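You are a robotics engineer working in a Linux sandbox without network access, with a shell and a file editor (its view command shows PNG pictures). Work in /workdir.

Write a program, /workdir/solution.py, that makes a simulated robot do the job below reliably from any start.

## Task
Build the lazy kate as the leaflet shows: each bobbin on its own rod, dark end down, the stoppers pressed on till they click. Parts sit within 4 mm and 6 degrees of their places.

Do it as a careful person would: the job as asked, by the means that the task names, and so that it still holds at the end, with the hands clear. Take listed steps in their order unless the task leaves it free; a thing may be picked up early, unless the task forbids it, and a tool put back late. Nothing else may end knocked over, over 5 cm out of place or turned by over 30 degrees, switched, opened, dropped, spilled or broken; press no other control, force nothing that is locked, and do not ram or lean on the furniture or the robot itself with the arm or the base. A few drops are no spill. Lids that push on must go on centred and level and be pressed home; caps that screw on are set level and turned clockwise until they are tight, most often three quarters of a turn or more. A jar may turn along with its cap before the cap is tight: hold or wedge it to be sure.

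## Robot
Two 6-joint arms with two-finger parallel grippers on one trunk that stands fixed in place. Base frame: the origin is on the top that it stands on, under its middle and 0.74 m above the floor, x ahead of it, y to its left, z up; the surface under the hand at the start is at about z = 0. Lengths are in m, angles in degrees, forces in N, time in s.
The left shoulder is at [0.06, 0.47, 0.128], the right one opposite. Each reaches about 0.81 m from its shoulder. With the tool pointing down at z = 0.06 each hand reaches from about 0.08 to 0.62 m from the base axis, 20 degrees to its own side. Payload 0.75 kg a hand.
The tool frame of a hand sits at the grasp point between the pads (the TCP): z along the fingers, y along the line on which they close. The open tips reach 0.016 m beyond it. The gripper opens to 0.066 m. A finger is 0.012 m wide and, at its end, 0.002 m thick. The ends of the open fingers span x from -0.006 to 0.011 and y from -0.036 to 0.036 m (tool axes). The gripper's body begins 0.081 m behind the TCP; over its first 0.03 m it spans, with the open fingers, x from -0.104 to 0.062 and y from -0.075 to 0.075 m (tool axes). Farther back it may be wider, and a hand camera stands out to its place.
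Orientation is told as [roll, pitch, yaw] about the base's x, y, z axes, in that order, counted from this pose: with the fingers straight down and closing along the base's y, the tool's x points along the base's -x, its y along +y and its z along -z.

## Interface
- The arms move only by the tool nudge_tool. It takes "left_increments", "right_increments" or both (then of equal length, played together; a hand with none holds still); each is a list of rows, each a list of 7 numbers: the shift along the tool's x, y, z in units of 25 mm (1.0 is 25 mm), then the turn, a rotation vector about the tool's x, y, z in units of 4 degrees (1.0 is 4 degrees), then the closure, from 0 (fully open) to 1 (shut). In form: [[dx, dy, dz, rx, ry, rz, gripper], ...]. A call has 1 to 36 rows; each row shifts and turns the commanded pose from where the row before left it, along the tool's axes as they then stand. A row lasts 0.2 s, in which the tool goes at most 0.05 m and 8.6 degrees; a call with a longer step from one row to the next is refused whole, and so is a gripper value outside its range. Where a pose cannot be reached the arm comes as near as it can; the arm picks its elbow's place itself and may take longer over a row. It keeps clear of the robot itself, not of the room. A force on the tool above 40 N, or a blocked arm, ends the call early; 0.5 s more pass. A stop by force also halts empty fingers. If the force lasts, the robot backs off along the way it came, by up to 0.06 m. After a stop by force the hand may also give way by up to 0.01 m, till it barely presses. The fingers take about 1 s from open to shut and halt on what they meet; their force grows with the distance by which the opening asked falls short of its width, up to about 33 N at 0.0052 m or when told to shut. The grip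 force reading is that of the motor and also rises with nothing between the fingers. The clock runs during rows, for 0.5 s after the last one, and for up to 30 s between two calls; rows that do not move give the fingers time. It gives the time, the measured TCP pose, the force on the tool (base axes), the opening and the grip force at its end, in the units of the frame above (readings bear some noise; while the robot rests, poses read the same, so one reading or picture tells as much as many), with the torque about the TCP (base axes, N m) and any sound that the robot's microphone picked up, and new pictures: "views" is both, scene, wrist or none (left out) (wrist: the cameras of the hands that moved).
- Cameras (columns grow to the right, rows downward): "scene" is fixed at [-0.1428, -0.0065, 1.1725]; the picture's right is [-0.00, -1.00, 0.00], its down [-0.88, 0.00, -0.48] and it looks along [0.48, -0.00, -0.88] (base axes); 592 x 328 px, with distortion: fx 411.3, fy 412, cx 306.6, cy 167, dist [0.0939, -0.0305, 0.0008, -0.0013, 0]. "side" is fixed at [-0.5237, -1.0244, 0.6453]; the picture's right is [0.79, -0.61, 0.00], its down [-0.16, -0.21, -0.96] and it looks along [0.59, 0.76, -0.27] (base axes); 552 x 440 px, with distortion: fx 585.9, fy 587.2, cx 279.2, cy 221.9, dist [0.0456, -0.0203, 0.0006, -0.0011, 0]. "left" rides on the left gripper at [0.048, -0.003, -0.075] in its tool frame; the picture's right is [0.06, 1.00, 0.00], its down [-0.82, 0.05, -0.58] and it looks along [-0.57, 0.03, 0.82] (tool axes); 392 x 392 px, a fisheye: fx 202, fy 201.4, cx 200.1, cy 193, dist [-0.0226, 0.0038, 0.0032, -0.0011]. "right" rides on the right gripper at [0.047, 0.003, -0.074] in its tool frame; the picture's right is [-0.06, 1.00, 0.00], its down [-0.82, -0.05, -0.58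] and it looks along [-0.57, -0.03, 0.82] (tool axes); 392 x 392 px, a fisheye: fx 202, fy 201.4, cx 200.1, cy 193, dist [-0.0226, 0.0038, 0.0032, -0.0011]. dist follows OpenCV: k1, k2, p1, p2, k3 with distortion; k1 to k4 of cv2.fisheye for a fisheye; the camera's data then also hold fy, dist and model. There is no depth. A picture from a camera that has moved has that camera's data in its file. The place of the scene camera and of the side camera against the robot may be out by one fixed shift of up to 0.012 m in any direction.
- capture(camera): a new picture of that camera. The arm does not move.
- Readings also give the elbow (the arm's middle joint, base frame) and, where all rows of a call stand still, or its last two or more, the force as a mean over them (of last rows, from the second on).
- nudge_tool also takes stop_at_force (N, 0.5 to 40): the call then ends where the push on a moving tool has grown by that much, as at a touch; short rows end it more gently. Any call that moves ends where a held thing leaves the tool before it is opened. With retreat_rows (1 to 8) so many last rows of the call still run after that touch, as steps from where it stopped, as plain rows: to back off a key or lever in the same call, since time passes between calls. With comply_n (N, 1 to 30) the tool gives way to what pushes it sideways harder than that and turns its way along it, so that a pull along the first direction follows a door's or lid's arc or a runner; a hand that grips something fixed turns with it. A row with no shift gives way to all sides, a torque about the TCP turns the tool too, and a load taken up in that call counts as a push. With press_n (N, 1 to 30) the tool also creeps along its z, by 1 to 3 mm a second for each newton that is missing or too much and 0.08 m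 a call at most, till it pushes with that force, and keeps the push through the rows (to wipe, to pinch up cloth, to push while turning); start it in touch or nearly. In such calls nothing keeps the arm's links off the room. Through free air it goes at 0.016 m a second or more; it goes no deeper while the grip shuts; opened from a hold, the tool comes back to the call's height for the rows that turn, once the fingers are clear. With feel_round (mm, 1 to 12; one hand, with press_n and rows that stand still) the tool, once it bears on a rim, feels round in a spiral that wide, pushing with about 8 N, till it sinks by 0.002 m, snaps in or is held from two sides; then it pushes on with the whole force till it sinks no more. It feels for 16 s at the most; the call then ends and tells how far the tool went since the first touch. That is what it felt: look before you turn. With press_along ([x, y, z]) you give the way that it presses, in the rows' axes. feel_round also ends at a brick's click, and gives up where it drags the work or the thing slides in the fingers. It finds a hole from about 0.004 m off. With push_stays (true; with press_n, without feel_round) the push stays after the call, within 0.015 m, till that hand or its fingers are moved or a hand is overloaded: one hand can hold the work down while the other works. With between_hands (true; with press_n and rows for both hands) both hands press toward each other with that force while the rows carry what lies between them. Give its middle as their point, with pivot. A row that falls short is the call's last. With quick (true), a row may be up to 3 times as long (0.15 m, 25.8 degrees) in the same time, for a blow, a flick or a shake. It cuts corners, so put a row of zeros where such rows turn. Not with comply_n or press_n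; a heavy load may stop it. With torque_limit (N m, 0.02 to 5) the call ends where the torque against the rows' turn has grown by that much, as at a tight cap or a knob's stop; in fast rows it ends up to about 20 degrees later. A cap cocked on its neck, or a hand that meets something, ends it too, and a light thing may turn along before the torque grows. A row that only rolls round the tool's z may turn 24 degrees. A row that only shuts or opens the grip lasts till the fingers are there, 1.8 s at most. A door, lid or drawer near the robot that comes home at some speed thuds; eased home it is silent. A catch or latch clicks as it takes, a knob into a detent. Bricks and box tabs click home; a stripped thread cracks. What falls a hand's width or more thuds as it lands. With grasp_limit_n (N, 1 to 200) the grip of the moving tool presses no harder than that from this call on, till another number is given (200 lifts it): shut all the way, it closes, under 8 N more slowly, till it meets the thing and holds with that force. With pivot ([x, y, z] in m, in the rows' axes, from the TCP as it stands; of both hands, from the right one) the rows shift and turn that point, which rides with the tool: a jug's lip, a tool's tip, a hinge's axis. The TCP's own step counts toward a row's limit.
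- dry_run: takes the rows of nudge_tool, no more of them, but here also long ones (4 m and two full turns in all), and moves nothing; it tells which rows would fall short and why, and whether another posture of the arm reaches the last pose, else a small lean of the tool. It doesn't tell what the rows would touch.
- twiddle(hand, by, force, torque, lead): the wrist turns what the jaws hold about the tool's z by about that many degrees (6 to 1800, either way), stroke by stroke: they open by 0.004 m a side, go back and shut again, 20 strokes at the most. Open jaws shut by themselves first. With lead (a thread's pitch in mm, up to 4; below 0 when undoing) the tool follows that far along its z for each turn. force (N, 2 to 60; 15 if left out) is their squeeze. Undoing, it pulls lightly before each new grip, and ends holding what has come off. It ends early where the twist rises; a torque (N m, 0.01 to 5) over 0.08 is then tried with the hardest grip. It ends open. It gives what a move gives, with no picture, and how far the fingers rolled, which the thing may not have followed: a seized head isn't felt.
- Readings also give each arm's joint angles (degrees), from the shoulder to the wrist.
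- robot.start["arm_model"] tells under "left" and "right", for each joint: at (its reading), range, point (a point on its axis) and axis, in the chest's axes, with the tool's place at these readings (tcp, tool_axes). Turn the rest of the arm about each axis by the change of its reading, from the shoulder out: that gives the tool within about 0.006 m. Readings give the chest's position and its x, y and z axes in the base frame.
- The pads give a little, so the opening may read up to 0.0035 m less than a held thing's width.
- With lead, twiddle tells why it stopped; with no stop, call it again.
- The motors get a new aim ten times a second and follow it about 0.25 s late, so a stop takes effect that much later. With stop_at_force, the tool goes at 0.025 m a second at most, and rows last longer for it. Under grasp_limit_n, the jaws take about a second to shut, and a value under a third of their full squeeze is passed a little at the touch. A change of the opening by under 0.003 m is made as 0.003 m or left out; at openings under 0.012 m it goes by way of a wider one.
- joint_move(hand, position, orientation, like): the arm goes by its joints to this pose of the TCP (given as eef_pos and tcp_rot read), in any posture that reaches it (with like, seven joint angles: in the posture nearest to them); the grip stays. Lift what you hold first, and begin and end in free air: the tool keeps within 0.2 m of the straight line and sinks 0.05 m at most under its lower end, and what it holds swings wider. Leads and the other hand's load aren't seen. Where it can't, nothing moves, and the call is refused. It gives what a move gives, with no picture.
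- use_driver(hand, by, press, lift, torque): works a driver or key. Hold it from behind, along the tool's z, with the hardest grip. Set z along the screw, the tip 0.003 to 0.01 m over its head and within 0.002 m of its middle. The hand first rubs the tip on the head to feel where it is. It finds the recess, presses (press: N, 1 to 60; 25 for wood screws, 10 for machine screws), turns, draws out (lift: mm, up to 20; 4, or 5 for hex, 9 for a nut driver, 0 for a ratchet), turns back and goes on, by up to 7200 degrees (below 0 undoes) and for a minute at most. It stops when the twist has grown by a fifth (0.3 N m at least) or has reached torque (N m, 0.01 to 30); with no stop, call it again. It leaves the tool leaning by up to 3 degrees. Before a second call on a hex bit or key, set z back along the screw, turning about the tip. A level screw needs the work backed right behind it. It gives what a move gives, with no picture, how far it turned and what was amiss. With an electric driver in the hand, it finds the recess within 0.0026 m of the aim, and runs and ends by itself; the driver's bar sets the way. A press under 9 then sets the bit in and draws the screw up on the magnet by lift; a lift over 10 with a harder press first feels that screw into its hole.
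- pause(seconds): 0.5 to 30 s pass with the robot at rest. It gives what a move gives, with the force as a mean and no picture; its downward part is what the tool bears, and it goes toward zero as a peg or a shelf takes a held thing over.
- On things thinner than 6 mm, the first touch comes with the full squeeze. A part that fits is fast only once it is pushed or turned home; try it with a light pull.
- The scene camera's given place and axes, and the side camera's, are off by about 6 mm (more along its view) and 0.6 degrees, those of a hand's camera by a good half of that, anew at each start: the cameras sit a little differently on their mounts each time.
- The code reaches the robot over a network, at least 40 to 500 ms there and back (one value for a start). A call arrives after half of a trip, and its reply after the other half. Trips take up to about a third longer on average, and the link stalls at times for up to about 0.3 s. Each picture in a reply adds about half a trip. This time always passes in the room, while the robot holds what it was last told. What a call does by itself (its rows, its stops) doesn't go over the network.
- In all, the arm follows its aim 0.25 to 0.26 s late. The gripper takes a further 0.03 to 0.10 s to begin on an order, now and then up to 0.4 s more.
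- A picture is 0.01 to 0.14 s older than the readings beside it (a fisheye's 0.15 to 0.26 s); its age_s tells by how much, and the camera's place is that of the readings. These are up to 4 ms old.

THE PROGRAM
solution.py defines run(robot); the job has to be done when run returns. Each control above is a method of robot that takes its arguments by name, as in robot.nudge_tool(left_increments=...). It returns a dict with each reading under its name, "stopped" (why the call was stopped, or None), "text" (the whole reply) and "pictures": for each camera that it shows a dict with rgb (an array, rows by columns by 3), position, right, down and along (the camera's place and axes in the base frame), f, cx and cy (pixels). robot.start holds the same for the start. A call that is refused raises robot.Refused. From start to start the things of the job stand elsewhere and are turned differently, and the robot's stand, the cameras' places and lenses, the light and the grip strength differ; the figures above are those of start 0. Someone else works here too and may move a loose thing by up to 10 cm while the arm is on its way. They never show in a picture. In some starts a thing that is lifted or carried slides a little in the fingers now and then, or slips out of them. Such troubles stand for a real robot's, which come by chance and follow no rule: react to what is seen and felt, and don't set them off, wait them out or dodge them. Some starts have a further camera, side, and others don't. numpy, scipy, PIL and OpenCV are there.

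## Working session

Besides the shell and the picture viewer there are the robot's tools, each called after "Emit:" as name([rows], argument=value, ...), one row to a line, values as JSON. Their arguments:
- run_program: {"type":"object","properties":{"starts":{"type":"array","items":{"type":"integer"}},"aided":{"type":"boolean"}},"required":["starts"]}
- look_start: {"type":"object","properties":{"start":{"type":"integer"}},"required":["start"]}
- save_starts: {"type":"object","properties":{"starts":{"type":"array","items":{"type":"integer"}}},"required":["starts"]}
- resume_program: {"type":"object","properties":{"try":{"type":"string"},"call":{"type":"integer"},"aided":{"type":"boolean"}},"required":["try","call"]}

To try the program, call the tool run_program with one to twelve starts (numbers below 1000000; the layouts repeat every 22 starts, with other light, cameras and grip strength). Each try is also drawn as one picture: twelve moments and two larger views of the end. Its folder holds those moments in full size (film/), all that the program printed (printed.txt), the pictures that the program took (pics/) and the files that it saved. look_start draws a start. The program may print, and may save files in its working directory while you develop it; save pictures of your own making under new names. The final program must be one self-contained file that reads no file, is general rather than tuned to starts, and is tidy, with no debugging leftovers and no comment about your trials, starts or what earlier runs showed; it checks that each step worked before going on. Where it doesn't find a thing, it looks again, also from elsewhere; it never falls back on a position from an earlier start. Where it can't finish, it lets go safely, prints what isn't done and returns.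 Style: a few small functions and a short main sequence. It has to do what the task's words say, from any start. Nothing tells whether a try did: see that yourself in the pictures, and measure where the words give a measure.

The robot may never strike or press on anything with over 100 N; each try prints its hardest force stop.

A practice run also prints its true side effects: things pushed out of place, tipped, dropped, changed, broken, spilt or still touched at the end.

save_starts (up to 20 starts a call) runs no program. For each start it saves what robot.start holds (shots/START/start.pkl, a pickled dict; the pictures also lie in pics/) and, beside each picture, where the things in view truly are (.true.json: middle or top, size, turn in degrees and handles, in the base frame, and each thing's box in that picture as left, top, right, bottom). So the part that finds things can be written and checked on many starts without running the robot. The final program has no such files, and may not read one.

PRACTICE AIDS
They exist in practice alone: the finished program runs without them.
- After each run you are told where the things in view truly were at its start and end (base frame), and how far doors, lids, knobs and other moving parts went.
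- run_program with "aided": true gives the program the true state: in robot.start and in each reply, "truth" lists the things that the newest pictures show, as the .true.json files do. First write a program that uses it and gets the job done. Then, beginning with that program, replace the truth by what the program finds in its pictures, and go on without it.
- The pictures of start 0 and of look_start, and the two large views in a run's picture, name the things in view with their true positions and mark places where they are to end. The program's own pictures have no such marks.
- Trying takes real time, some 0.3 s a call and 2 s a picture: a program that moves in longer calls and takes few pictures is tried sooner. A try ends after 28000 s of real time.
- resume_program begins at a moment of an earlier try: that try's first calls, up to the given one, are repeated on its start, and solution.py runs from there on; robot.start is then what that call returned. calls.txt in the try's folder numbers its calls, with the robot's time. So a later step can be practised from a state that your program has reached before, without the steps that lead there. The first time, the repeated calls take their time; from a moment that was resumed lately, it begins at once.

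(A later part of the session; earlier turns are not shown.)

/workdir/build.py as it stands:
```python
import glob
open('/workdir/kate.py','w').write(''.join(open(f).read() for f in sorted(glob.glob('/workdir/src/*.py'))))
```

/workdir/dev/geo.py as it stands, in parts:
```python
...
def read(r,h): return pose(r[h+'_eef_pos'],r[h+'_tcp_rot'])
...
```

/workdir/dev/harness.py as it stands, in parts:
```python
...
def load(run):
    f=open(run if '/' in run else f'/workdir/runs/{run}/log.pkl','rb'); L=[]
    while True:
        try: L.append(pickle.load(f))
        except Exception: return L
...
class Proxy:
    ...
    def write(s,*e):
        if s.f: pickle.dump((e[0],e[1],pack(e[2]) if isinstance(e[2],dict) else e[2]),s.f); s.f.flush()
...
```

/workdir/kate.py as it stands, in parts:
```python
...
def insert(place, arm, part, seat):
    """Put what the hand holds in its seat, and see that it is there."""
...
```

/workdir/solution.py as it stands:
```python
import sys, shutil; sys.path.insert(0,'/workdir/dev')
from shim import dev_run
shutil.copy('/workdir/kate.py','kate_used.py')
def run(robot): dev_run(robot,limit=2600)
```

```bash
cd /workdir; sed -n 1020,1511p kate.py
```

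```text
def agreement(place, part, cameras):
    return fit(cameras, [part], place.scene(), [part.freedom(.2)], [2], 0)[1]


def judge(place, part, cameras):
    """How well the part's edges and colours agree with the pictures: about 1 if it is there, 0 if not."""
    match = agreement(place, part, cameras)
    (score,), (sight,) = resemblance(cameras, part.shape.spots, part.pose()[None], place.scene(part))
    return (match * min(1, sight / .25) + 1.5 * score / (sight + .3)) * min(1, shows(place, part, cameras)[0] / .2)


def confirm(place, part, cameras):
    if judge(place, part, cameras) < .4:
        part.forget()
        raise Trouble(f"the {part.name} is not where it should be")


def locate(place, part, cameras, poses):
    """Starting from the best of these poses, lay the part where the pictures show it, and tell how well they do."""
    heart, others, results = part.shape.heart(), place.scene(part), []
    hearts, least = (poses @ heart)[:, :3, 3], min(part.kind.width, part.kind.height) / 4
    scores = resemblance(cameras, part.shape.spots, poses)[0] - 9 * (gap(others, hearts) < least)
    tilt = .08 * part.kind.tall
    spread = np.array([.004, .004, .003 + part.kind.height / 15, tilt, tilt, .1]) * (np.arange(80) > 0)[:, None]
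    for _ in range(min(5, len(poses))):
        best = scores.argmax()
        pose = poses[best] @ heart
        scores[(norm(hearts - hearts[best], axis=1) < part.kind.width) & (poses[:, :3, 2] @ pose[:3, 2] > .7)] = -np.inf
        for size in (1, 1, .6, .4, .2):
            steps = twist(RANDOM.normal(size=spread.shape) * spread * size)
            tried = frame(pose[:3, 3], steps[:, :3, :3] @ pose[:3, :3]) @ frame(steps[:, :3, 3]) @ inv(heart)
            tried = at_rest(place, part.shape, tried)
            pose = tried[resemblance(cameras, part.shape.spots, tried)[0].argmax()] @ heart
        part.put(pose @ inv(heart))
        for scale, reach in ((4, 7), (2, 4)):
            fit(cameras, [part], place.scene(), [part.freedom(scale)], (reach, 2), 40)
        results.append((judge(place, part, cameras) - 9 * (gap(others, part.middle()[None])[0] < least), part.place))
    merit, part.place = max(results, key=lambda result: result[0])
    return merit


def find_in_hand(place, part, cameras):
    """Lay a held part anew, in case it has slid or turned between the fingers."""
    start, results = part.place, [(judge(place, part, cameras) + .06, part.place)]
    spread = np.array([4 * MM, MM, 4 * MM, DEG, 9 * DEG, DEG]) * (3 if part.kind.tall else 1)
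    steps = RANDOM.normal(size=(3000, 6)) * (1, 0, 1, 0, 1, 0) * RANDOM.uniform(.2, 1.3, (3000, 1))
    places = twist(steps * spread) @ start
    scores = resemblance(cameras, part.shape.spots, part.carrier.pose() @ places)[0]
    for _ in range(14):
        part.place = places[scores.argmax()]
        scores[norm(steps - steps[scores.argmax()], axis=1) < .6] = -np.inf
        for scale, reach in ((3, 16), (2, 8)):
            fit(cameras, [part], place.scene(), [part.freedom(scale)], (reach, 3))
        moved = norm((untwist(part.place @ inv(start)) / spread)[::2])
        results.append((judge(place, part, cameras) - .04 * moved, part.place))
    part.place = max(results, key=lambda result: result[0])[1]


def hole_below(place, stopper, camera):
    """How much the picture speaks for the stopper's dark hole being at its lower end and not at its top."""
    pose, vote = stopper.pose(), 0
    for height, sign in [(0, -1), (STOPPERS.height, 1)]:
        points = apply(pose, np.vstack([RING * 1.2 * MM, RING * 2.5 * MM, RING * 7 * MM]) + height * UP)
        pixels, seen = camera.sees(points, place.scene(stopper))
        facing = sign * unit(camera.pose()[:3, 3] - points[0]) @ pose[:3, 2]
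        if facing > .2 and seen.mean() > .8:
            light = np.log(sample(camera.rgb, pixels).mean(1) + .04)
            vote -= sign * facing * np.clip(np.median(light[24:]) - light[:24].min() - .22, -.22, .5)
    return vote


def find_axis(place, stopper, cameras):
    """A stopper is nearly a ball, so each picture since it was found has a vote on how it stands or lies."""
    poses, middle = at_rest(place, STOPPER, frame(stopper.middle()) @ STOPPER_POSTURES), stopper.middle()
    for camera in cameras:
        weight = shows(place, stopper, [camera])[1] * camera.focal[0] / norm(camera.pose()[:3, 3] - middle)
        for i, pose in enumerate(poses if weight else []):
            stopper.put(pose)
            match = fit([camera], [stopper], place.scene(), [stopper.freedom(2)], (5, 2, 2), 15)[1]
            stopper.votes[i] += weight * (match + .6 * hole_below(place, stopper, camera))
        stopper.put(poses[0])
    stopper.put(poses[stopper.votes.argmax()])
    fit(cameras, [stopper], place.scene(), [stopper.freedom(2)], (6, 3, 2, 2), 30)


def is_gone(place, part, cameras):
    """Whether the part should be in sight, but neither its edges nor its colours show."""
    believed = part.place
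    count, match = fit(cameras, [part], place.scene(), [part.freedom(.2)], [2], 0)
    gone = count > 5 and match < .2 and judge(place, part, cameras) < .1
    part.place = believed
    return gone


def missing(place, cameras):
    return [part for part in place.parts() if not part.seat and is_gone(place, part, cameras)]


def drop_missing(place, cameras):
    """Forget the loose parts that are gone, and tell whether there were any."""
    gone = missing(place, cameras)
    for part in gone:
        part.forget()
    return bool(gone)


def find(place, part, cameras):
    """Look for the part in the seats that are open, in its holder and then everywhere."""
    homes = [(seat.home(), seat) for seat in place.open_seats() if part in seat.parts and not seat.part]
    homes += [(place.board.pose() @ pose, None) for pose in part.holders]
    for pose, seat in homes:
        part.put(pose, place.base if seat else place.board)
        fit(cameras, [part], place.scene(), [part.freedom()], (5, 2))
        if judge(place, part, cameras) > .6:
            return seat and seat.take(part)
    if locate(place, part, cameras, likely_poses(place, part, cameras)) < part.kind.proof:
        part.forget()
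    elif part.kind is PADS and lean(part.pose()) > 90 * DEG:
        part.flip()
    elif part.kind is STOPPERS:
        find_axis(place, part, cameras)


def look_out(place, position, azimuth, tilt):
    cameras = []
    for arm in place.arms:
        place.travel(arm, tool(np.multiply(position, (1, arm.side, 1)), azimuth * arm.side, tilt))
        cameras += place.look([arm])
        place.park(arm)
    return cameras


def survey(place):
    """Search for the parts whose places are not known, from more and more sides."""
    for arm in place.arms:
        place.park(arm)
    cameras = place.look(place.arms) + [overview(place)]
    drop_missing(place, cameras)
    for lookout in LOOKOUTS:
        if place.lost():
            cameras += look_out(place, *lookout)
        for part in sorted(place.lost(), key=lambda part: -part.kind.width):
            find(place, part, cameras)


# ---------------------------------------------------------------- planning

def strain(arm, tools):
    return .2 * norm(arm.inverse(tools)[..., [3, 5]], axis=-1)


def merits(place, arm, tools, opening, bodies, wanted=True):
    """How good it is to go through tools[0], tools[1] and so on, and to back off from the first; -inf without room."""
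    rooms = np.full(tools.shape[1:-2], 2.5) * wanted
    for stage in [*tools, backed(tools[0], 25 * MM), backed(tools[0], 55 * MM)]:
        left = rooms >= place.least
        rooms[left] = np.minimum(rooms[left], place.room(arm, arm.inverse(stage[left]), opening, bodies))
    return np.where(rooms >= place.least, rooms - strain(arm, tools[0]), -np.inf)


def grip_merits(place, part, poses, ahead=(), wanted=(True, True)):
    """The merits for each arm, each grip and each turn about the part, with the part going through these poses."""
    tools = poses[:, None, None] @ TURNS @ part.kind.grips[:, None]
    return np.array([merits(place, arm, tools, part.kind.opening, [*place.scene(part), *ahead], np.reshape(grips, (-1, 1)))
                     for arm, grips in zip(place.arms, wanted)])


def lifting(pose):
    return raised(pose, np.array([0, 25, 50]) * MM)


def sliding(seat, drop):
    return seat.plumb(np.linspace(drop - seat.kind.depth, 30 * MM, 5))


def free_spots(place, part, count):
    """Poses in which the part would stand or lie on level ground, well clear of all else."""
    spots = apply(place.board.pose(), RANDOM.uniform((-.24, -.3, 0), (.07, .3, 0), (30 * count, 3)))
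    postures = [np.eye(4)] * 12 * (part.kind is not RODS) + list(lying(12)) * (part.kind is not PADS)
    poses = frame(spots) @ RANDOM.choice(postures, len(spots)) @ frame(-UP * part.kind.height / 2)
    poses = at_rest(place, part.shape, poses)
    points = apply(poses, part.shape.outline(X)[0][::5])
    around = (points[:, :, None] + TURNS[::9, :3, 0] * 15 * MM).reshape(len(poses), -1, 3)
    clear = gap([place.base, place.mast, *place.scene(part)[4:]], points).min(1) > 35 * MM
    return poses[clear & (np.ptp(floor_under(place, around), axis=1) == 0)][:count]


def plan(place, part, seat, ahead=()):
    """Merit, arm and grip to take the part to its seat, or else to a spot from which it can be taken there.

    With bodies that are still ahead, it is always taken to a spot which they will leave free.
    """
    costs = part.kind.costs + RANDOM.normal(size=(2, len(part.kind.costs))) * .3 * part.failures
    here = grip_merits(place, part, lifting(part.pose()))
    there = np.max([grip_merits(place, part, sliding(seat, drop)).max(2) - 20 * drop for drop in part.kind.drops], 0)
    options = [(np.minimum(here.max(2), -np.inf if ahead else there) - costs, None)]
    if np.isneginf(options[0][0]).all() and np.isfinite(here).any():
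        for spot in free_spots(place, part, 120):
            between = grip_merits(place, part, lifting(spot), ahead, np.isfinite(here.max(2)) | np.isfinite(there)).max(2)
            onward = max((np.minimum(between, there) - costs).max(), -9) - .7 * (lean(spot) > 1)
            apart = min(gap(place.scene(part)[4:] + [place.base], spot[None, :3, 3])[0], .12)
            options.append((np.minimum(here.max(2), between) - costs + onward + 8 * apart - 7, spot))
    merit, spot = max(options, key=lambda option: option[0].max())
    arm, grip = np.unravel_index(merit.argmax(), merit.shape)
    return merit.max(), place.arms[arm], TURNS[here[arm, grip].argmax()] @ part.kind.grips[grip], spot


def next_move(place, seats):
    """Part, seat, arm, grip and spot for the next move. Bobbins that the rods would wall in are fetched first."""
    wishes = [(seat, [part for part in seat.parts if part.place is not None and not part.seat], ()) for seat in seats]
    for seat in place.steps[2] * (seats == place.steps[0]):
        bobbin, ahead = seat.parts[0], [place.columns]
        if bobbin.place is not None and grip_merits(place, bobbin, lifting(bobbin.pose()), ahead).max() < 1.3:
            wishes.insert(0, (seat, [bobbin], ahead))
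    for place.least, (seat, parts, ahead) in itertools.product((1, .65, .35), wishes):
        plans = [(*plan(place, part, seat, ahead), part) for part in parts]
        merit, arm, grip, spot, part = max(plans, key=lambda option: option[0], default=[-np.inf] * 5)
        if merit > -np.inf:
            return part, seat, arm, grip, spot
    raise Trouble(f"no part for {seats[0].name} is found or can be reached")


# ---------------------------------------------------------------- handling parts

def approach(place, arm, part, grip):
    """Go near the part, and make sure by a close look that it and its neighbours lie as was thought."""
    place.park(place.other(arm))
    arm.closure, planned = 1 - part.kind.opening / OPEN, part.pose()
    place.travel(arm, backed(planned @ grip, 55 * MM))
    cameras = place.look([arm], part, scale=2)
    if part.kind is STOPPERS:
        find_axis(place, part, cameras)
    confirm(place, part, cameras)
    if drop_missing(place, cameras) or part.pose()[:3, 2] @ planned[:3, 2] < .9:
        raise Trouble(f"things are not as they were by the {part.name}")
    turns = np.einsum("nij,ij->n", (part.pose() @ TURNS)[:, :3, :3], planned[:3, :3])
    part.place = part.place @ TURNS[turns.argmax()]


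def lift(place, arm, part):
    """Lift the part, first drawing it out if it stands under the wall's ledge."""
    start, asides = arm.pose(), np.vstack([np.zeros(3), RING * 18 * MM])
    points = apply(raised(part.pose(), 30 * MM), part.shape.outline(X)[0]) + asides[:, None]
    aside = asides[np.minimum(gap([place.furniture], points).min(1), 15 * MM).argmax()]
    if aside.any():
        arm.move(frame(aside + 7 * MM * UP) @ start, 4 * MM)
    arm.move(frame(aside + 50 * MM * UP) @ start, 8 * MM)


def pick(place, arm, part, grip):
    approach(place, arm, part, grip)
    for distance in (25 * MM, 0):
        arm.move(backed(part.pose() @ grip, distance), 8 * MM)
        arm.learn_lag()
        confirm(place, part, place.look([arm], part))
    for _ in range(3):
        if arm.touches() or norm((inv(arm.pose()) @ part.pose() @ grip)[:3, 3]) < 2.5 * MM:
            break
        arm.run_in(part.pose() @ grip, -15 * MM * arm.pose()[:3, 2])
        arm.learn_lag(.7)
        place.look([arm], part)
    if arm.touches():
        arm.move(frame(unit(arm.force) * 1.5 * MM) @ arm.pose())
    miss = (inv(arm.pose()) @ part.pose() @ grip)[:3, 3]
    arm.grip(0, grasp_limit_n=part.kind.squeeze)
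    if not .5 * part.kind.width < arm.width < part.kind.width + 3 * MM:
        raise Trouble(f"the {part.name} is not between the fingers")
    part.place, part.carrier, arm.load = frame(miss * (1, 0, 1)) @ inv(grip), arm, part
    lift(place, arm, part)
    place.look([arm], part, scale=3)


def aligned(arm, target):
    """The tool's pose that brings what it holds to the target with the least turn."""
    pose = arm.load.pose()
    turn = twist(np.r_[0, 0, 0, np.cross(pose[:3, 2], target[:3, 2])])
    return frame(target[:3, 3]) @ turn @ frame(-pose[:3, 3]) @ arm.pose()


def carry(place, arm, ways):
    """Bring what the hand holds to the top of the best of these ways down. Returns its number and the tool's poses."""
    part = arm.load
    tools = np.swapaxes(ways, 0, 1)[:, :, None] @ TURNS @ inv(part.place)
    merit = merits(place, arm, tools, part.kind.opening, place.scene(part)) - .5 * np.arange(len(ways))[:, None]
    if np.isneginf(merit).all():
        raise Trouble(f"there is no room to set the {part.name} down as it is held")
    way, turn = np.unravel_index((merit + RANDOM.normal(size=len(TURNS)) * .4 * part.failures).argmax(), merit.shape)
    place.travel(arm, tools[-1, way, turn])
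    return way, tools[::-1, way, turn]


def release(place, arm, pose, carrier=None):
    """Let go of the part, which then comes to rest in this pose, and back off."""
    part, arm.load = arm.load, None
    part.put(pose, carrier)
    arm.grip(part.kind.opening)
    arm.move(backed(arm.pose(), 55 * MM), 10 * MM)


def put_down(place, arm, spots):
    part = arm.load
    spot = spots[carry(place, arm, np.array([lifting(spot) for spot in spots]))[0]]
    for height in (25 * MM, 8 * MM):
        place.look([arm], part)
        arm.move(aligned(arm, raised(spot, height)), 8 * MM)
        arm.learn_lag()
    place.look([arm], part)
    arm.move(aligned(arm, raised(spot, -1.5 * MM)), 4 * MM)
    release(place, arm, at_rest(place, part.shape, part.pose()[None])[0])
    part.votes = STOPPER_POSTURES[:, :3, 2] @ part.pose()[:3, 2] * 300 / (1 + part.failures)
    place.look([arm], part, scale=2)


def line_up(place, arm, part, seat, aside):
    """Bring the part just above the mouth, so far aside of where that is seen."""
    for attempt, height in enumerate(np.array([12, 4, 4, 4, 4, 4]) * MM):
        arm.run_in(aligned(arm, seat.pose(height) @ frame(aside)), 12 * MM * UP)
        place.look(place.arms, part, seat.host())
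        if norm((seat.offset(part) - aside)[:2]) < (.8 + .1 * attempt) * MM:
            return arm.learn_lag(1)
        arm.learn_lag(max(1 / (attempt + 1), .4))


def thread(place, arm, part, seat):
    """Lower the part's end into the mouth, or else try a little to each side. Tells whether it went in."""
    for aside in np.vstack([np.zeros((2, 3)), RING[::4] * 1.5 * MM]):
        line_up(place, arm, part, seat, aside)
        arm.move(frame(-(seat.offset(part)[2] + 6 * MM) * seat.pose(0)[:3, 2]) @ arm.pose(), 3 * MM)
        place.look(place.arms, part, seat.host())
        if seat.offset(part)[2] < -3 * MM:
            return True
        arm.move(raised(arm.pose(), 10 * MM))
        place.look(place.arms, part, seat.host(), scale=3)
    return False


def lower(place, arm, part, seat, drop):
    """Slide the part down till it is so far above its seat, or goes no farther."""
    end, above = drop - part.kind.depth, np.inf
    while end + 2 * MM < seat.offset(part)[2] < above - 1.5 * MM:
        above = seat.offset(part)[2]
        arm.move(aligned(arm, seat.plumb(max(above - 35 * MM, end))), 6 * MM)
        place.look(place.arms, part, seat.host())


def present(place, arm, part, seat):
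    """Carry the part over its seat and have the other hand watch. Returns the height from which to let it go."""
    way, tools = carry(place, arm, np.array([sliding(seat, drop) for drop in part.kind.drops]))
    place.watch(place.other(arm), arm, tools[::2], seat.pose(np.array([-12, -2, 5, 12]) * MM)[:, :3, 3])
    cameras = place.look(place.arms, part, seat.host(), scale=3)
    if part.kind is STOPPERS and sum(hole_below(place, part, camera) for camera in cameras) < -.1:
        part.flip()
    if lean(part.pose()) > 30 * DEG:
        raise Trouble(f"the {part.name} is held the wrong way up")
    return part.kind.drops[way]


def insert(place, arm, part, seat):
    """Put what the hand holds in its seat, and see that it is there."""
    drop = present(place, arm, part, seat)
    while not thread(place, arm, part, seat):
        part.failures += 1
        if part.failures % 3 == 0:
            raise Trouble(f"the {part.name} does not go in")
        place.park(place.other(arm))
        drop = present(place, arm, part, seat)
    seat.take(part)
    lower(place, arm, part, seat, drop)
    release(place, arm, seat.home(), place.base)
    confirm(place, part, place.look(place.arms, part))


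def press(place, stopper):
    """Push on the stopper's top with the shut fingertips, harder and harder, till it clicks."""
    def touching(height):
        return frame(stopper.middle() + UP * (STOPPERS.height / 2 + height))
    stances = np.array([tool((0, 0, 0), azimuth, tilt) @ frame(-FINGERTIP)
                        for azimuth in range(0, 360, 10) for tilt in (15, 25, 35)])
    tools = touching(np.array([[0], [.03]]))[:, None] @ stances
    merit = np.array([merits(place, arm, tools, 0, place.scene(stopper)) + np.tile((.4, .2, 0), 36) for arm in place.arms])
    best, stance = np.unravel_index(merit.argmax(), merit.shape)
    arm, stance, clicks = place.arms[best], stances[stance], place.clicks()
    place.park(place.other(arm))
    arm.closure = 1.
    place.travel(arm, touching(30 * MM) @ stance)
    for height in (15 * MM, 5 * MM):
        place.look([arm], stopper)
        arm.move(touching(height) @ stance, 6 * MM)
        arm.learn_lag()
    place.look([arm], stopper)
    top = touching(0)
    with contextlib.suppress(Trouble):
        for force in range(2, 35, 4):
            if place.clicks() == clicks:
                arm.move(top @ stance, 3 * MM, arm.yielding(-UP * force, top[:3, 3]))
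    arm.move(raised(top, 30 * MM) @ stance, 4 * MM)
    stopper.clicked = place.clicks() > clicks
    if not stopper.clicked:
        stopper.failures += 1
        raise Trouble("a stopper does not click")


# ---------------------------------------------------------------- the job

def advance(place):
    """Do the next thing: press a stopper, seat a part, or move one to where it can be gripped for that."""
    if missing(place, [overview(place)]):
        survey(place)
    seats = [seat for seat in place.open_seats() if not seat.part]
    for seat in place.open_seats():
        if seat.part and not (seat.part.failures and seats):
            return press(place, seat.part)
    part, seat, arm, grip, spot = next_move(place, seats)
    clicks = place.clicks()
    try:
        pick(place, arm, part, grip)
        if spot is None:
            insert(place, arm, part, seat)
        else:
            put_down(place, arm, [spot])
    except Trouble:
        part.failures += 1
        raise
    finally:
        part.clicked = place.clicks() > clicks


def let_go(place, arm):
    """Leave what the hand holds in its seat or on a free spot, and back off with open fingers."""
    arm.note(place.robot.pause(seconds=1.5))
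    part = arm.load
    if part and arm.width < .5 * part.kind.width:
        arm.load = part.forget()
    elif part and part.seat:
        return release(place, arm, part.seat.home(), place.base)
    elif part:
        place.least = .35
        spots = free_spots(place, part, 40)
        return put_down(place, arm, np.vstack([raised(spots, height) for height in (0, 10 * MM, 25 * MM)]))
    if arm.pose()[2, 3] < .2:
        arm.grip(min(arm.width + 15 * MM, OPEN))
        arm.move(backed(arm.pose(), 40 * MM))


def set_up(place):
    find_board(place, place.robot.start["pictures"]["scene"])
    for arm in place.arms:
        place.park(arm)
    place.ready = any(find_board(place, place.robot.capture(camera="scene")["pictures"]["scene"]) for _ in range(3))
    if not place.ready:
        raise Trouble("the board is not found")


def inspect(place):
    """Look the kate over from both sides, for the bobbins and the stoppers on top of them."""
    for arm in place.arms:
        place.park(arm)
    cameras = look_out(place, *LOOKOUTS[2])
    for seat in place.steps[3] + place.steps[2]:
        fit(cameras, [seat.part], place.scene(), [seat.part.freedom(2)], (6, 2))
        confirm(place, seat.part, cameras)
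        if norm(seat.part.middle() - seat.plumb(seat.kind.height / 2 - seat.kind.depth)[:3, 3]) > 7 * MM:
            seat.part.forget()
            raise Trouble(f"{seat.name} is not in its place")


def build(place):
    if not place.ready:
        set_up(place)
    for arm in place.arms:
        let_go(place, arm)
    survey(place)
    while place.open_seats():
        advance(place)
    inspect(place)


def run(robot):
    place = Workplace(robot)
    for _ in range(14):
        try:
            build(place)
            break
        except Trouble as trouble:
            print(f"Trying again, as {trouble}.")
    for step, arm in itertools.product((let_go, Workplace.park), place.arms):
        with contextlib.suppress(Trouble):
            step(place, arm)
    undone = [seat.name for step in place.steps for seat in step if not seat.done()]
    print(f"Not done: {', '.join(undone)}." if undone else "The lazy kate is built.")
```

```bash
cd /workdir; cp solution.py dev/wrapper.py; cat dev/sp.sh; dev/sp.sh 026_start90 520 560 220; cat runs/026_start90/printed.txt | head -30; ls src
```

```text
#!/bin/bash
# sp.sh RUN FROM TO : spy lines of calls FROM..TO
awk -v a=$2 -v b=$3 '{n=substr($1,2)+0; if(n>=a&&n<=b)print}' /workdir/runs/$1/spy.txt | grep -v stock | sed 's/felt pad/pad/g; s/  */ /g; s/; rod l[^@]*@/ @/' | cut -c1-${4:-130}
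[522 1201s] look lr 1662 0.67 d 0 1 stopper l0.4/0 e[ 8.5 -11.2 0.3] 
[522 1201s] SEATED ([0.325, -0.015, 0.169], 0, [0.156, 0.182]) False
[523 1201s] PRESS
[528 1214s] look r 547 0.67 d 1 stopper l0.3/0 e[ 8.5 -10.6 0.2] 
[530 1218s] look r 505 0.66 d 0 stopper l0.2/0 e[ 8.6 -10.6 0.2] 
[532 1221s] look r 494 0.63 d 1 stopper l0.2/0 e[ 8.6 -10.7 0.1] 
[532 1221s] push 2.0 F [2.2 3.9 0.3]
[533 1223s] push 6.0 F [3.4 5.5 3.6]
[534 1224s] push 10.0 F [-1.4 -2.5 5.5]
[535 1225s] push 14.0 F [-2. -3.8 8.8]
[537 1230s] PRESSED
[538 1230s] PICK stopper right [112. 29. 12.] grip 40 az 120 tilt 40 least 1
[541 1240s] look r 190 0.47 d 1 stopper l0.1/0 e[13. 40.5 -0.9] 
[541 1240s] axis stopper l0.0/0 e[12.9 40.3 -0.7] [495. 500. 681.]
[541 1240s] judge -0.03 shows 0.02 0.77
[541 1240s] TROUBLE in pick the stopper is not where it should be
[545 1249s] SURVEY
[549 1258s] look lr 1138 0.70 d 0 2 
[553 1266s] look l 886 0.70 d 1 
[558 1277s] look r 818 0.71 d 2 
[560 1283s] judge -0.05 shows 0.04 1.55
[560 1283s] judge -0.05 shows 0.03 1.79
[560 1283s] locate 1.07 stopper l0.3/0 e[ 8.5 -10.9 -0.9]
[560 1283s] axis stopper l0.0/0 e[ 8.6 -10.9 -0.8] [542. 561. 737.]
[560 1283s] found stopper l0.1/0 e[ 9.1 -11.4 -0.9]; stopper l0.0/0 e[ 8.6 -10.9 -0.8]
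Trying again, as the stopper is not where it should be.
The lazy kate is built.
10_geometry.py
20_shapes.py
30_vision.py
40_arm.py
50_parts.py
60_room.py
70_finding.py
80_skills.py
90_main.py
```

```bash
cd /workdir; grep -n -i "stopper" runs/026_start90/spy.txt | grep -v " look " | sed 's/felt pad/pad/g; s/  */ /g' | cut -c1-260 | head -50; sed -n 1,80p dev/shim.py
```

```text
10:[18 42s] locate 1.10 stopper l91.1/0 e[ 9.3 -10.9 -1.5]
11:[18 42s] axis stopper l0.1/0 e[ 9.1 -11.4 -0.9] [526. 528. 668.]
12:[18 42s] locate 1.05 stopper l0.1/0 e[ 9.2 -11.4 -1. ]
13:[18 42s] axis stopper l0.0/0 e[ 9.2 -11.3 -0.8] [460. 469. 657.]
14:[18 42s] locate 1.14 stopper l0.4/0 e[ 9.5 -10.9 -1.2]
15:[18 42s] axis stopper l0.1/0 e[ 9.4 -10.7 -1. ] [445. 454. 619.]
16:[18 42s] found rod l0.0/0 e[ 10.1 -11.1 -0. ]; rod l0.0/0 e[ 10.2 -11.1 -0. ]; rod l0.0/0 e[ 10.3 -11.1 -0. ]; pad l0.0/0 e[ 10.1 -10.9 -0. ]; pad l0.0/0 e[ 10.2 -10.9 -0. ]; pad l0.0/0 e[ 10.3 -10.9 -0. ]; grey bobbin l0.0/0 e[ 8.8 -11. 0.1]; teal bobbin l
85:[194 435s] found pad l0.0/0 e[ 10.1 -10.9 -0. ]; pad l0.0/0 e[ 10.2 -10.9 -0. ]; pad l0.0/0 e[ 10.3 -10.9 -0. ]; grey bobbin l0.0/0 e[ 8.8 -11. 0.1]; teal bobbin l10.3/11 e[ 8.9 -11.1 1.2]; orange bobbin l0.5/0 e[ 8.5 -11.4 1.2]; stopper l0.1/0 e[ 9.1 -11.4
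142:[326 734s] found grey bobbin l0.0/0 e[ 8.8 -11. 0.1]; teal bobbin l10.3/11 e[ 8.9 -11.1 1.2]; orange bobbin l0.5/0 e[ 8.5 -11.4 1.2]; stopper l0.1/0 e[ 9.1 -11.4 -0.9]; stopper l0.0/0 e[ 9.2 -11.3 -0.8]; stopper l0.1/0 e[ 9.4 -10.7 -1. ]
222:[486 1119s] PICK stopper right [146. 107. 12.] grip 30 az 80 tilt 30 least 1
224:[491 1135s] axis stopper l0.1/0 e[ 9.4 -11.2 -1.3] [1020. 1056. 1641.]
233:[500 1154s] INSERT the right stopper
251:[538 1230s] PICK stopper right [112. 29. 12.] grip 40 az 120 tilt 40 least 1
253:[541 1240s] axis stopper l0.0/0 e[12.9 40.3 -0.7] [495. 500. 681.]
255:[541 1240s] TROUBLE in pick the stopper is not where it should be
262:[560 1283s] locate 1.07 stopper l0.3/0 e[ 8.5 -10.9 -0.9]
263:[560 1283s] axis stopper l0.0/0 e[ 8.6 -10.9 -0.8] [542. 561. 737.]
264:[560 1283s] found stopper l0.1/0 e[ 9.1 -11.4 -0.9]; stopper l0.0/0 e[ 8.6 -10.9 -0.8]
265:[561 1283s] PICK stopper right [108. -22. 12.] grip 30 az 120 tilt 30 least 1
267:[564 1295s] axis stopper l0.2/0 e[ 7.6 -10. -1. ] [1064. 1191. 1723.]
275:[571 1309s] INSERT the middle stopper
283:[591 1348s] PICK stopper left [193. -85. 12.] grip 20 az -40 tilt 20 least 1
285:[596 1364s] axis stopper l0.2/0 e[ 9.4 -12.5 -0.8] [ 989. 1077. 1686.]
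293:[603 1377s] INSERT the left stopper
322:[664 1512s] seen grey bobbin l1.1/0 e[ 9.5 -10. 1.2]; teal bobbin l0.4/0 e[ 8.9 -10.6 0.6]; orange bobbin l0.9/0 e[ 9.8 -9.8 0.9]; stopper l0.2/0 e[ 8.4 -11.7 0.9]; stopper l0.1/0 e[ 9.6 -10.8 0.2]; stopper l0.9/0 e[ 8.9 -11. 0.4]
from harness import *
import kate as K
from kate import *
class Still:
    Refused=Exception
    def __init__(s,S):
        import json
        s.start=pickle.load(open(f'/workdir/shots/{S}/start.pkl','rb')); s.truth=json.load(open(f'/workdir/shots/{S}/pics/000_scene.true.json'))['things']
    def joint_move(s,**k): raise Exception()
def spy(robot,out='spy.txt',pics='looks',dump='states.pkl'):
    """write truth next to the estimates, and keep pictures of the looks"""
    F=open(out,'w') if out else sys.stdout; state={}; D=open(dump,'wb') if dump else None
    if pics: os.makedirs(pics,exist_ok=True)
    def say(*a): print(f'[{robot.n} {robot.time:.0f}s]',*a,file=F,flush=True)
    def versus(p):
        if p.place is None: return p.name+' lost'
        t=near(robot.truth,p.name.split()[-1],p.middle()); s=f'{p.name} l{lean(p.pose())/DEG:.1f}'
        return s+(f'/{t["tilt"]} e{(p.middle()-t["centre"])*1e3}' if t else '')
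    old=Workplace.look; oldfit=K.fit
    def fit(*a,**k): state['fit']=r=oldfit(*a,**k); return r
    K.fit=fit
    def look(s,arms,*parts,**k):
        before=[a.pose() for a in arms]; oc=Arm.camera; shots={a:oc(a) for a in arms}; Arm.camera=lambda a:shots[a]
        if dump:
            for o in (s,*s.arms): o.robot=None
            replies=[a.reply for a in s.arms]
            for a in s.arms: a.reply=None
            pickle.dump((robot.n,s,arms,parts,k,[pack({'pictures':r['pictures']})['pictures'] if a in arms else None for a,r in zip(s.arms,replies)],robot.truth),D); D.flush()
            for o in (s,*s.arms): o.robot=robot
            for a,r in zip(s.arms,replies): a.reply=r
        try: cams=old(s,arms,*parts,**k)
        finally: Arm.camera=oc
        state['P']=s; f=state['fit']
        moved=' '.join('%.0f'%(norm(a.pose()[:3,3]-b[:3,3])*1e3) for a,b in zip(arms,before))
        extra=''
        if state.get('seat') and parts and isinstance(parts[0].carrier,Arm): extra=f"@{(inv(state['seat'].pose(0))@parts[0].pose())[:3,3]*1e3} F{parts[0].carrier.force}"
        say('  look',''.join(a.hand[0] for a in arms),'%d %.2f'%f,'d',moved,'; '.join(versus(p) for p in parts if isinstance(p,Part)),extra)
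        if pics: cv2.imwrite(f'{pics}/{robot.n:04d}.jpg',tile([show(c,s.scene(),s.scene(),1.5,f'{robot.n}') for c in cams],len(cams)))
        return cams
    Workplace.look=look
    def wrap(name,before=None,after=None):
        f=getattr(K,name)
        def g(*a,**k):
            if before: before(*a,**k)
            try: r=f(*a,**k)
            except Trouble as e:
                if not getattr(e,'told',0): say('TROUBLE in',name,e); e.told=1
                raise
            if after: after(r,*a,**k)
            return r
        setattr(K,name,g)
    def picking(P,arm,part,grip):
        state['seat']=None; t=part.pose()@grip; say('PICK',part.name,arm.hand,(part.middle()*1e3).round(),'grip %.0f az %.0f tilt %.0f'%(np.degrees(np.arccos(-grip[2,2])),heading(t[:3,2])/DEG,np.degrees(np.arccos(-t[2,2]))),'least',P.least)
    wrap('pick',picking,lambda r,P,arm,*a:say('  width',arm.width))
    wrap('insert',lambda P,arm,part,seat:(state.update(seat=seat),say('INSERT',seat.name)),lambda r,P,arm,part,seat:say('SEATED',brief(near(robot.truth,part.name.split()[-1],part.middle())),part.clicked))
    wrap('carry',None,lambda r,P,arm,ways:say('  way',r[0],'az %.0f'%(heading(r[1][0][:3,2])/DEG)))
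    wrap('put_down',lambda P,arm,spots:(state.update(seat=None),say('PUT',arm.load.name,(spots[0][:3,3]*1e3).round(),round(lean(spots[0])/DEG))))
    wrap('press',lambda P,s:say('PRESS'),lambda r,P,s:say('PRESSED'))
    wrap('survey',lambda P:say('SURVEY'),lambda r,P:say('  found','; '.join(versus(p) for p in P.kit if not p.seat)))
    wrap('inspect',lambda P:say('INSPECT'),lambda r,P:say('  seen','; '.join(versus(p) for p in P.kit[6:])))
    wrap('next_move'); wrap('let_go'); wrap('find_board',None,lambda r,P,pic:say('board',r,P.board.place[:2,3]*1e3))
    wrap('locate',None,lambda r,P,p,*a:say('  locate %.2f'%r,versus(p)))
    def judged(r,P,p,cams):
        if sys._getframe(2).f_code.co_name not in ('locate','find_in_hand','is_gone','<listcomp>') and (r<.6 or not p.carrier): say('  judge %.2f'%r,'shows %.2f %.2f'%shows(P,p,cams))
    wrap('judge',None,judged)
    wrap('find_in_hand',lambda P,p,c:state.update(was=p.place),lambda r,P,p,c:say('  in hand moved',untwist(p.place@inv(state['was']))/([MM]*3+[DEG]*3),'agree %.2f'%agreement(P,p,c)))
    wrap('find_axis',None,lambda r,P,p,c:say('  axis',versus(p),np.sort(p.votes)[-3:].round()))
    wrap('missing',None,lambda r,P,cams:r and say('  MISSING',len(cams),[versus(p) for p in r]))
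    oy=Arm.yielding
    def yielding(s,force,point): say('  push',-force[2],'F',s.force); return oy(s,force,point)
    Arm.yielding=yielding
    return state
def inject(robot,kinds):
    """let one part of each of these kinds fall on its way"""
    R=np.random.default_rng(int(os.getcwd().split('start')[-1])); left={k:R.integers(3) for k in kinds}; old=K.carry
    def carry(P,arm,ways):
        k=arm.load.name.split()[-1]
        if k in left and len(ways[0])==5:
            left[k]-=1
            if left[k]<0:
```

```bash
cd /workdir; cat dev/moves.py; timeout 200 python3 dev/moves.py 026_start90 2>&1 | tail -20; sed -n 80,140p dev/shim.py; cat dev/harness.py | head -80
```

```text
"""things that jump while no hand is near"""
from harness import *
import glob
def moves(run):
    L=load(run); last={}; out=[]; hands=None; names=('bobbin','stopper','rod','pad','base','board')
    for n,(nm,k,r) in enumerate(L):
        if not isinstance(r,dict): continue
        if 'left_eef_pos' in r: hands=np.array([r['left_eef_pos'],r['right_eef_pos']]); t=r['time']
        if r.get('stopped'): out.append(f'  {n} STOP {r["stopped"][:90]}')
        if r.get('heard'): out.append(f'  {n} heard {r["heard"]}')
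        if not r.get('pictures'): continue
        for name in names:
            now=[np.array(x['centre']) for x in r.get('truth',[]) if name in x['name']]
            old=last.setdefault(name,[])
            for c in now:
                if not old or min(np.linalg.norm(c-o) for o in old)>.012:
                    d=np.linalg.norm(hands-c,axis=1).min()
                    if n>8 and d>.075: out.append(f'  {n} t{t:.0f} {name} new at {c*1e3} hand {d*1e3:.0f} mm away')
                    old.append(c)
    return out
if __name__=='__main__':
  for d in sorted(glob.glob(f'/workdir/runs/{sys.argv[1]}*')):
    print(os.path.basename(d)); print('\n'.join(moves(d+'/log.pkl')[:int(sys.argv[2])]))
026_start90
Traceback (most recent call last):
  File "/workdir/dev/moves.py", line 23, in <module>
    print(os.path.basename(d)); print('\n'.join(moves(d+'/log.pkl')[:int(sys.argv[2])]))
                                                                         ~~~~~~~~^^^
IndexError: list index out of range
            if left[k]<0:
                del left[k]; follow=Arm.follow
                def cut(s,path,*a,**kw):
                    Arm.follow=follow; s.follow(path[:int(len(path)*R.uniform(.05,.9))+1]); s.grip(min(s.width+.02,OPEN)); s.grip(0); raise Trouble('INJECTED drop of '+k)
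                Arm.follow=cut
        return old(P,arm,ways)
    K.carry=carry
def dev_run(robot,past=None,upto=10**9,drops=(),stop=None,limit=4000):
    import traceback
    robot=Proxy(robot,past,upto); inject(robot,drops); spy(robot); old=K.advance; osv=K.survey
    def advance(P):
        if stop and stop(P): raise End()
        old(P)
    def survey(P):
        if robot.time>limit: raise End()
        osv(P)
    K.advance,K.survey=advance,survey
    try: K.run(robot)
    except End: print('ENDED by the wrapper')
    except Exception: traceback.print_exc(limit=-3,file=sys.stdout)
"""logging proxy, replay and drawing for development"""
import sys,pickle,re,time,os; sys.path[:0]=['/workdir','/workdir/dev']
import numpy as np,cv2
np.set_printoptions(precision=1,suppress=True,linewidth=200)
def pack(r):
    r=dict(r)
    if r.get('pictures'): r['pictures']={k:{**p,'rgb':cv2.imencode('.png',np.asarray(p['rgb']),[cv2.IMWRITE_PNG_COMPRESSION,1])[1]} for k,p in r['pictures'].items()}
    return r
def unpack(r):
    r=dict(r)
    if r.get('pictures'): r['pictures']={k:{**p,'rgb':cv2.imdecode(p['rgb'],1)} for k,p in r['pictures'].items()}
    return r
def load(run):
    f=open(run if '/' in run else f'/workdir/runs/{run}/log.pkl','rb'); L=[]
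    while True:
        try: L.append(pickle.load(f))
        except Exception: return L
class End(BaseException): pass
class Refused(Exception): pass
class Proxy:
    """logs to log.pkl; the first `upto` calls come from the log of run `past`"""
    def __init__(s,robot=None,past=None,upto=10**9):
        s.robot=robot; s.wall=[]; s.n=0; s.past=load(past)[:upto+1] if past else []; s.Refused=robot.Refused if robot else Refused
        s.start=unpack(s.past[0][2]) if past else robot.start; s.truth=s.start.get('truth',[]); s.time=0
        s.f=open('log.pkl','wb') if robot else None; s.write('start',{},s.start); s.on_live=None
    def write(s,*e):
        if s.f: pickle.dump((e[0],e[1],pack(e[2]) if isinstance(e[2],dict) else e[2]),s.f); s.f.flush()
    def __getattr__(s,name):
        def call(**k):
            s.n+=1
            if s.n<len(s.past):
                nm,k0,r=s.past[s.n]
                if nm!=name or set(k0)!=set(k): print('REPLAY DIVERGES at',s.n,nm,list(k0),name,list(k)); raise End()
                k=k0; r=unpack(r) if isinstance(r,dict) else r
            elif not s.robot: raise End()
            else:
                t=time.time()
                try: r=getattr(s.robot,name)(**k); s.wall.append((time.time()-t,r.get('time',s.time)-s.time,len(r.get('pictures') or ())))
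                except s.robot.Refused as e: r=str(e)
            s.write(name,k,r)
            if isinstance(r,str): print('REFUSED',name,r[:200]); raise s.Refused(r)
            if r.get('truth'): s.truth=r['truth']
            s.time=r.get('time',s.time); return r
        return call
def said(text): return [l for l in text.split('\n') if l and not re.match(r'(left|right)_|time|chest|(left|right) joints',l)]
def near(truth,name,p):
    L=[t for t in truth if name in t['name']]; return min(L,key=lambda t:np.linalg.norm(np.array(t['centre'])-p)) if L else None
def brief(t): return t and (t['centre'],t['tilt'],t['foot_top_z'])
def tile(ims,n):
    H=max(i.shape[0] for i in ims);W=max(i.shape[1] for i in ims)
    ims=[cv2.copyMakeBorder(np.ascontiguousarray(i),0,H-i.shape[0],0,W-i.shape[1],0) for i in ims]
    while len(ims)%n: ims.append(ims[0]*0)
    return np.vstack([np.hstack(ims[i:i+n]) for i in range(0,len(ims),n)])
def show(cam,bodies,scene,s=2,text='',col=(0,0,255),extra=()):
    import kate as K
    im=cv2.resize((255*cam.rgb[...,::-1]**.8).astype(np.uint8),None,fx=s,fy=s,interpolation=cv2.INTER_CUBIC)
    items=[]
    for b in bodies:
        P=K.apply(b.pose(),b.shape.outline((K.inv(b.pose())@cam.pose())[:3,3])[0]); u,ok=cam.sees(P,scene); items.append((u[ok],col))
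    for P,c in extra: items.append((cam.pixels(K.apply(K.inv(cam.pose()),P)),c))
    for U,c in items:
        for u in U:
            if np.all(np.abs(u)<2000): cv2.circle(im,tuple(int(round(x*16)) for x in (u+0.5)*s-0.5),int(6*s),c,-1,cv2.LINE_AA,4)
    cv2.putText(im,text,(3,14),0,.5,(0,255,255),1); return im
def timing(p):
    W=np.array(p.wall); c=np.linalg.lstsq(np.c_[np.ones(len(W)),W[:,1:]],W[:,0],rcond=None)[0]; print('wall %.0f s: per call %.2f, per sim s %.2f, per picture %.2f; pictures %d'%(W[:,0].sum(),*c,W[:,2].sum()))
```

```bash
cd /workdir; timeout 200 python3 dev/moves.py 026_start90 30 2>&1 | tail -20; cat > /tmp/q.py <<'E'
import sys; sys.path.insert(0,'/workdir/dev')
from harness import *
L=load('026_start90'); last=None
for n,(nm,k,r) in enumerate(L):
    if not isinstance(r,dict): continue
    if 'right_eef_pos' in r: h=(r['left_eef_pos'],r['right_eef_pos'])
    if not r.get('pictures'): continue
    s=[tuple(np.round(np.array(t['centre'])*1e3).astype(int)) for t in r.get('truth',[]) if 'stopper' in t['name'] and t['centre'][0]<.13 and t['centre'][2]<.03]
    if s and s!=last: print(n,r.get('time'),[tuple(map(int,x)) for x in s],h); last=s
E
timeout 200 python3 /tmp/q.py
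```

```text
026_start90
  56 t142 board new at [ 195.   70. -287.] hand 391 mm away
  536 heard snap
  638 heard snap
  651 heard snap
0 0.0 [(103, 40, 13)] ([0.2604, 0.3835, 0.3063], [0.3008, -0.4693, 0.325])
541 1240.4 [(99, -11, 13)] ([0.2365, 0.3917, 0.2708], [0.1274, 0.0037, 0.0663])
```

```bash
cd /workdir; python3 - <<'E'
p='src/90_main.py'; s=open(p).read()
s=s.replace("""        except Trouble as trouble:
            print(f"Trying again""","""        except (Trouble, robot.Refused) as trouble:
            print(f"Trying again""")
s=s.replace("""place.arms):
        with contextlib.suppress(Trouble):
            step(place, arm)""","""place.arms):
        with contextlib.suppress(Trouble, robot.Refused):
            step(place, arm)""")
open(p,'w').write(s)
E
python3 build.py; diff kate.py kate_026.py; cp kate.py solution.py; cp kate.py kate_027.py; python3 -m pyflakes solution.py 2>&1 | head; awk 'length>140' solution.py | wc -l; grep -n "open(\|pickle\|json\|truth" solution.py
```

```text
1505c1505
<         except (Trouble, robot.Refused) as trouble:
---
>         except Trouble as trouble:
1508c1508
<         with contextlib.suppress(Trouble, robot.Refused):
---
>         with contextlib.suppress(Trouble):
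python3.13: No module named pyflakes
0
```

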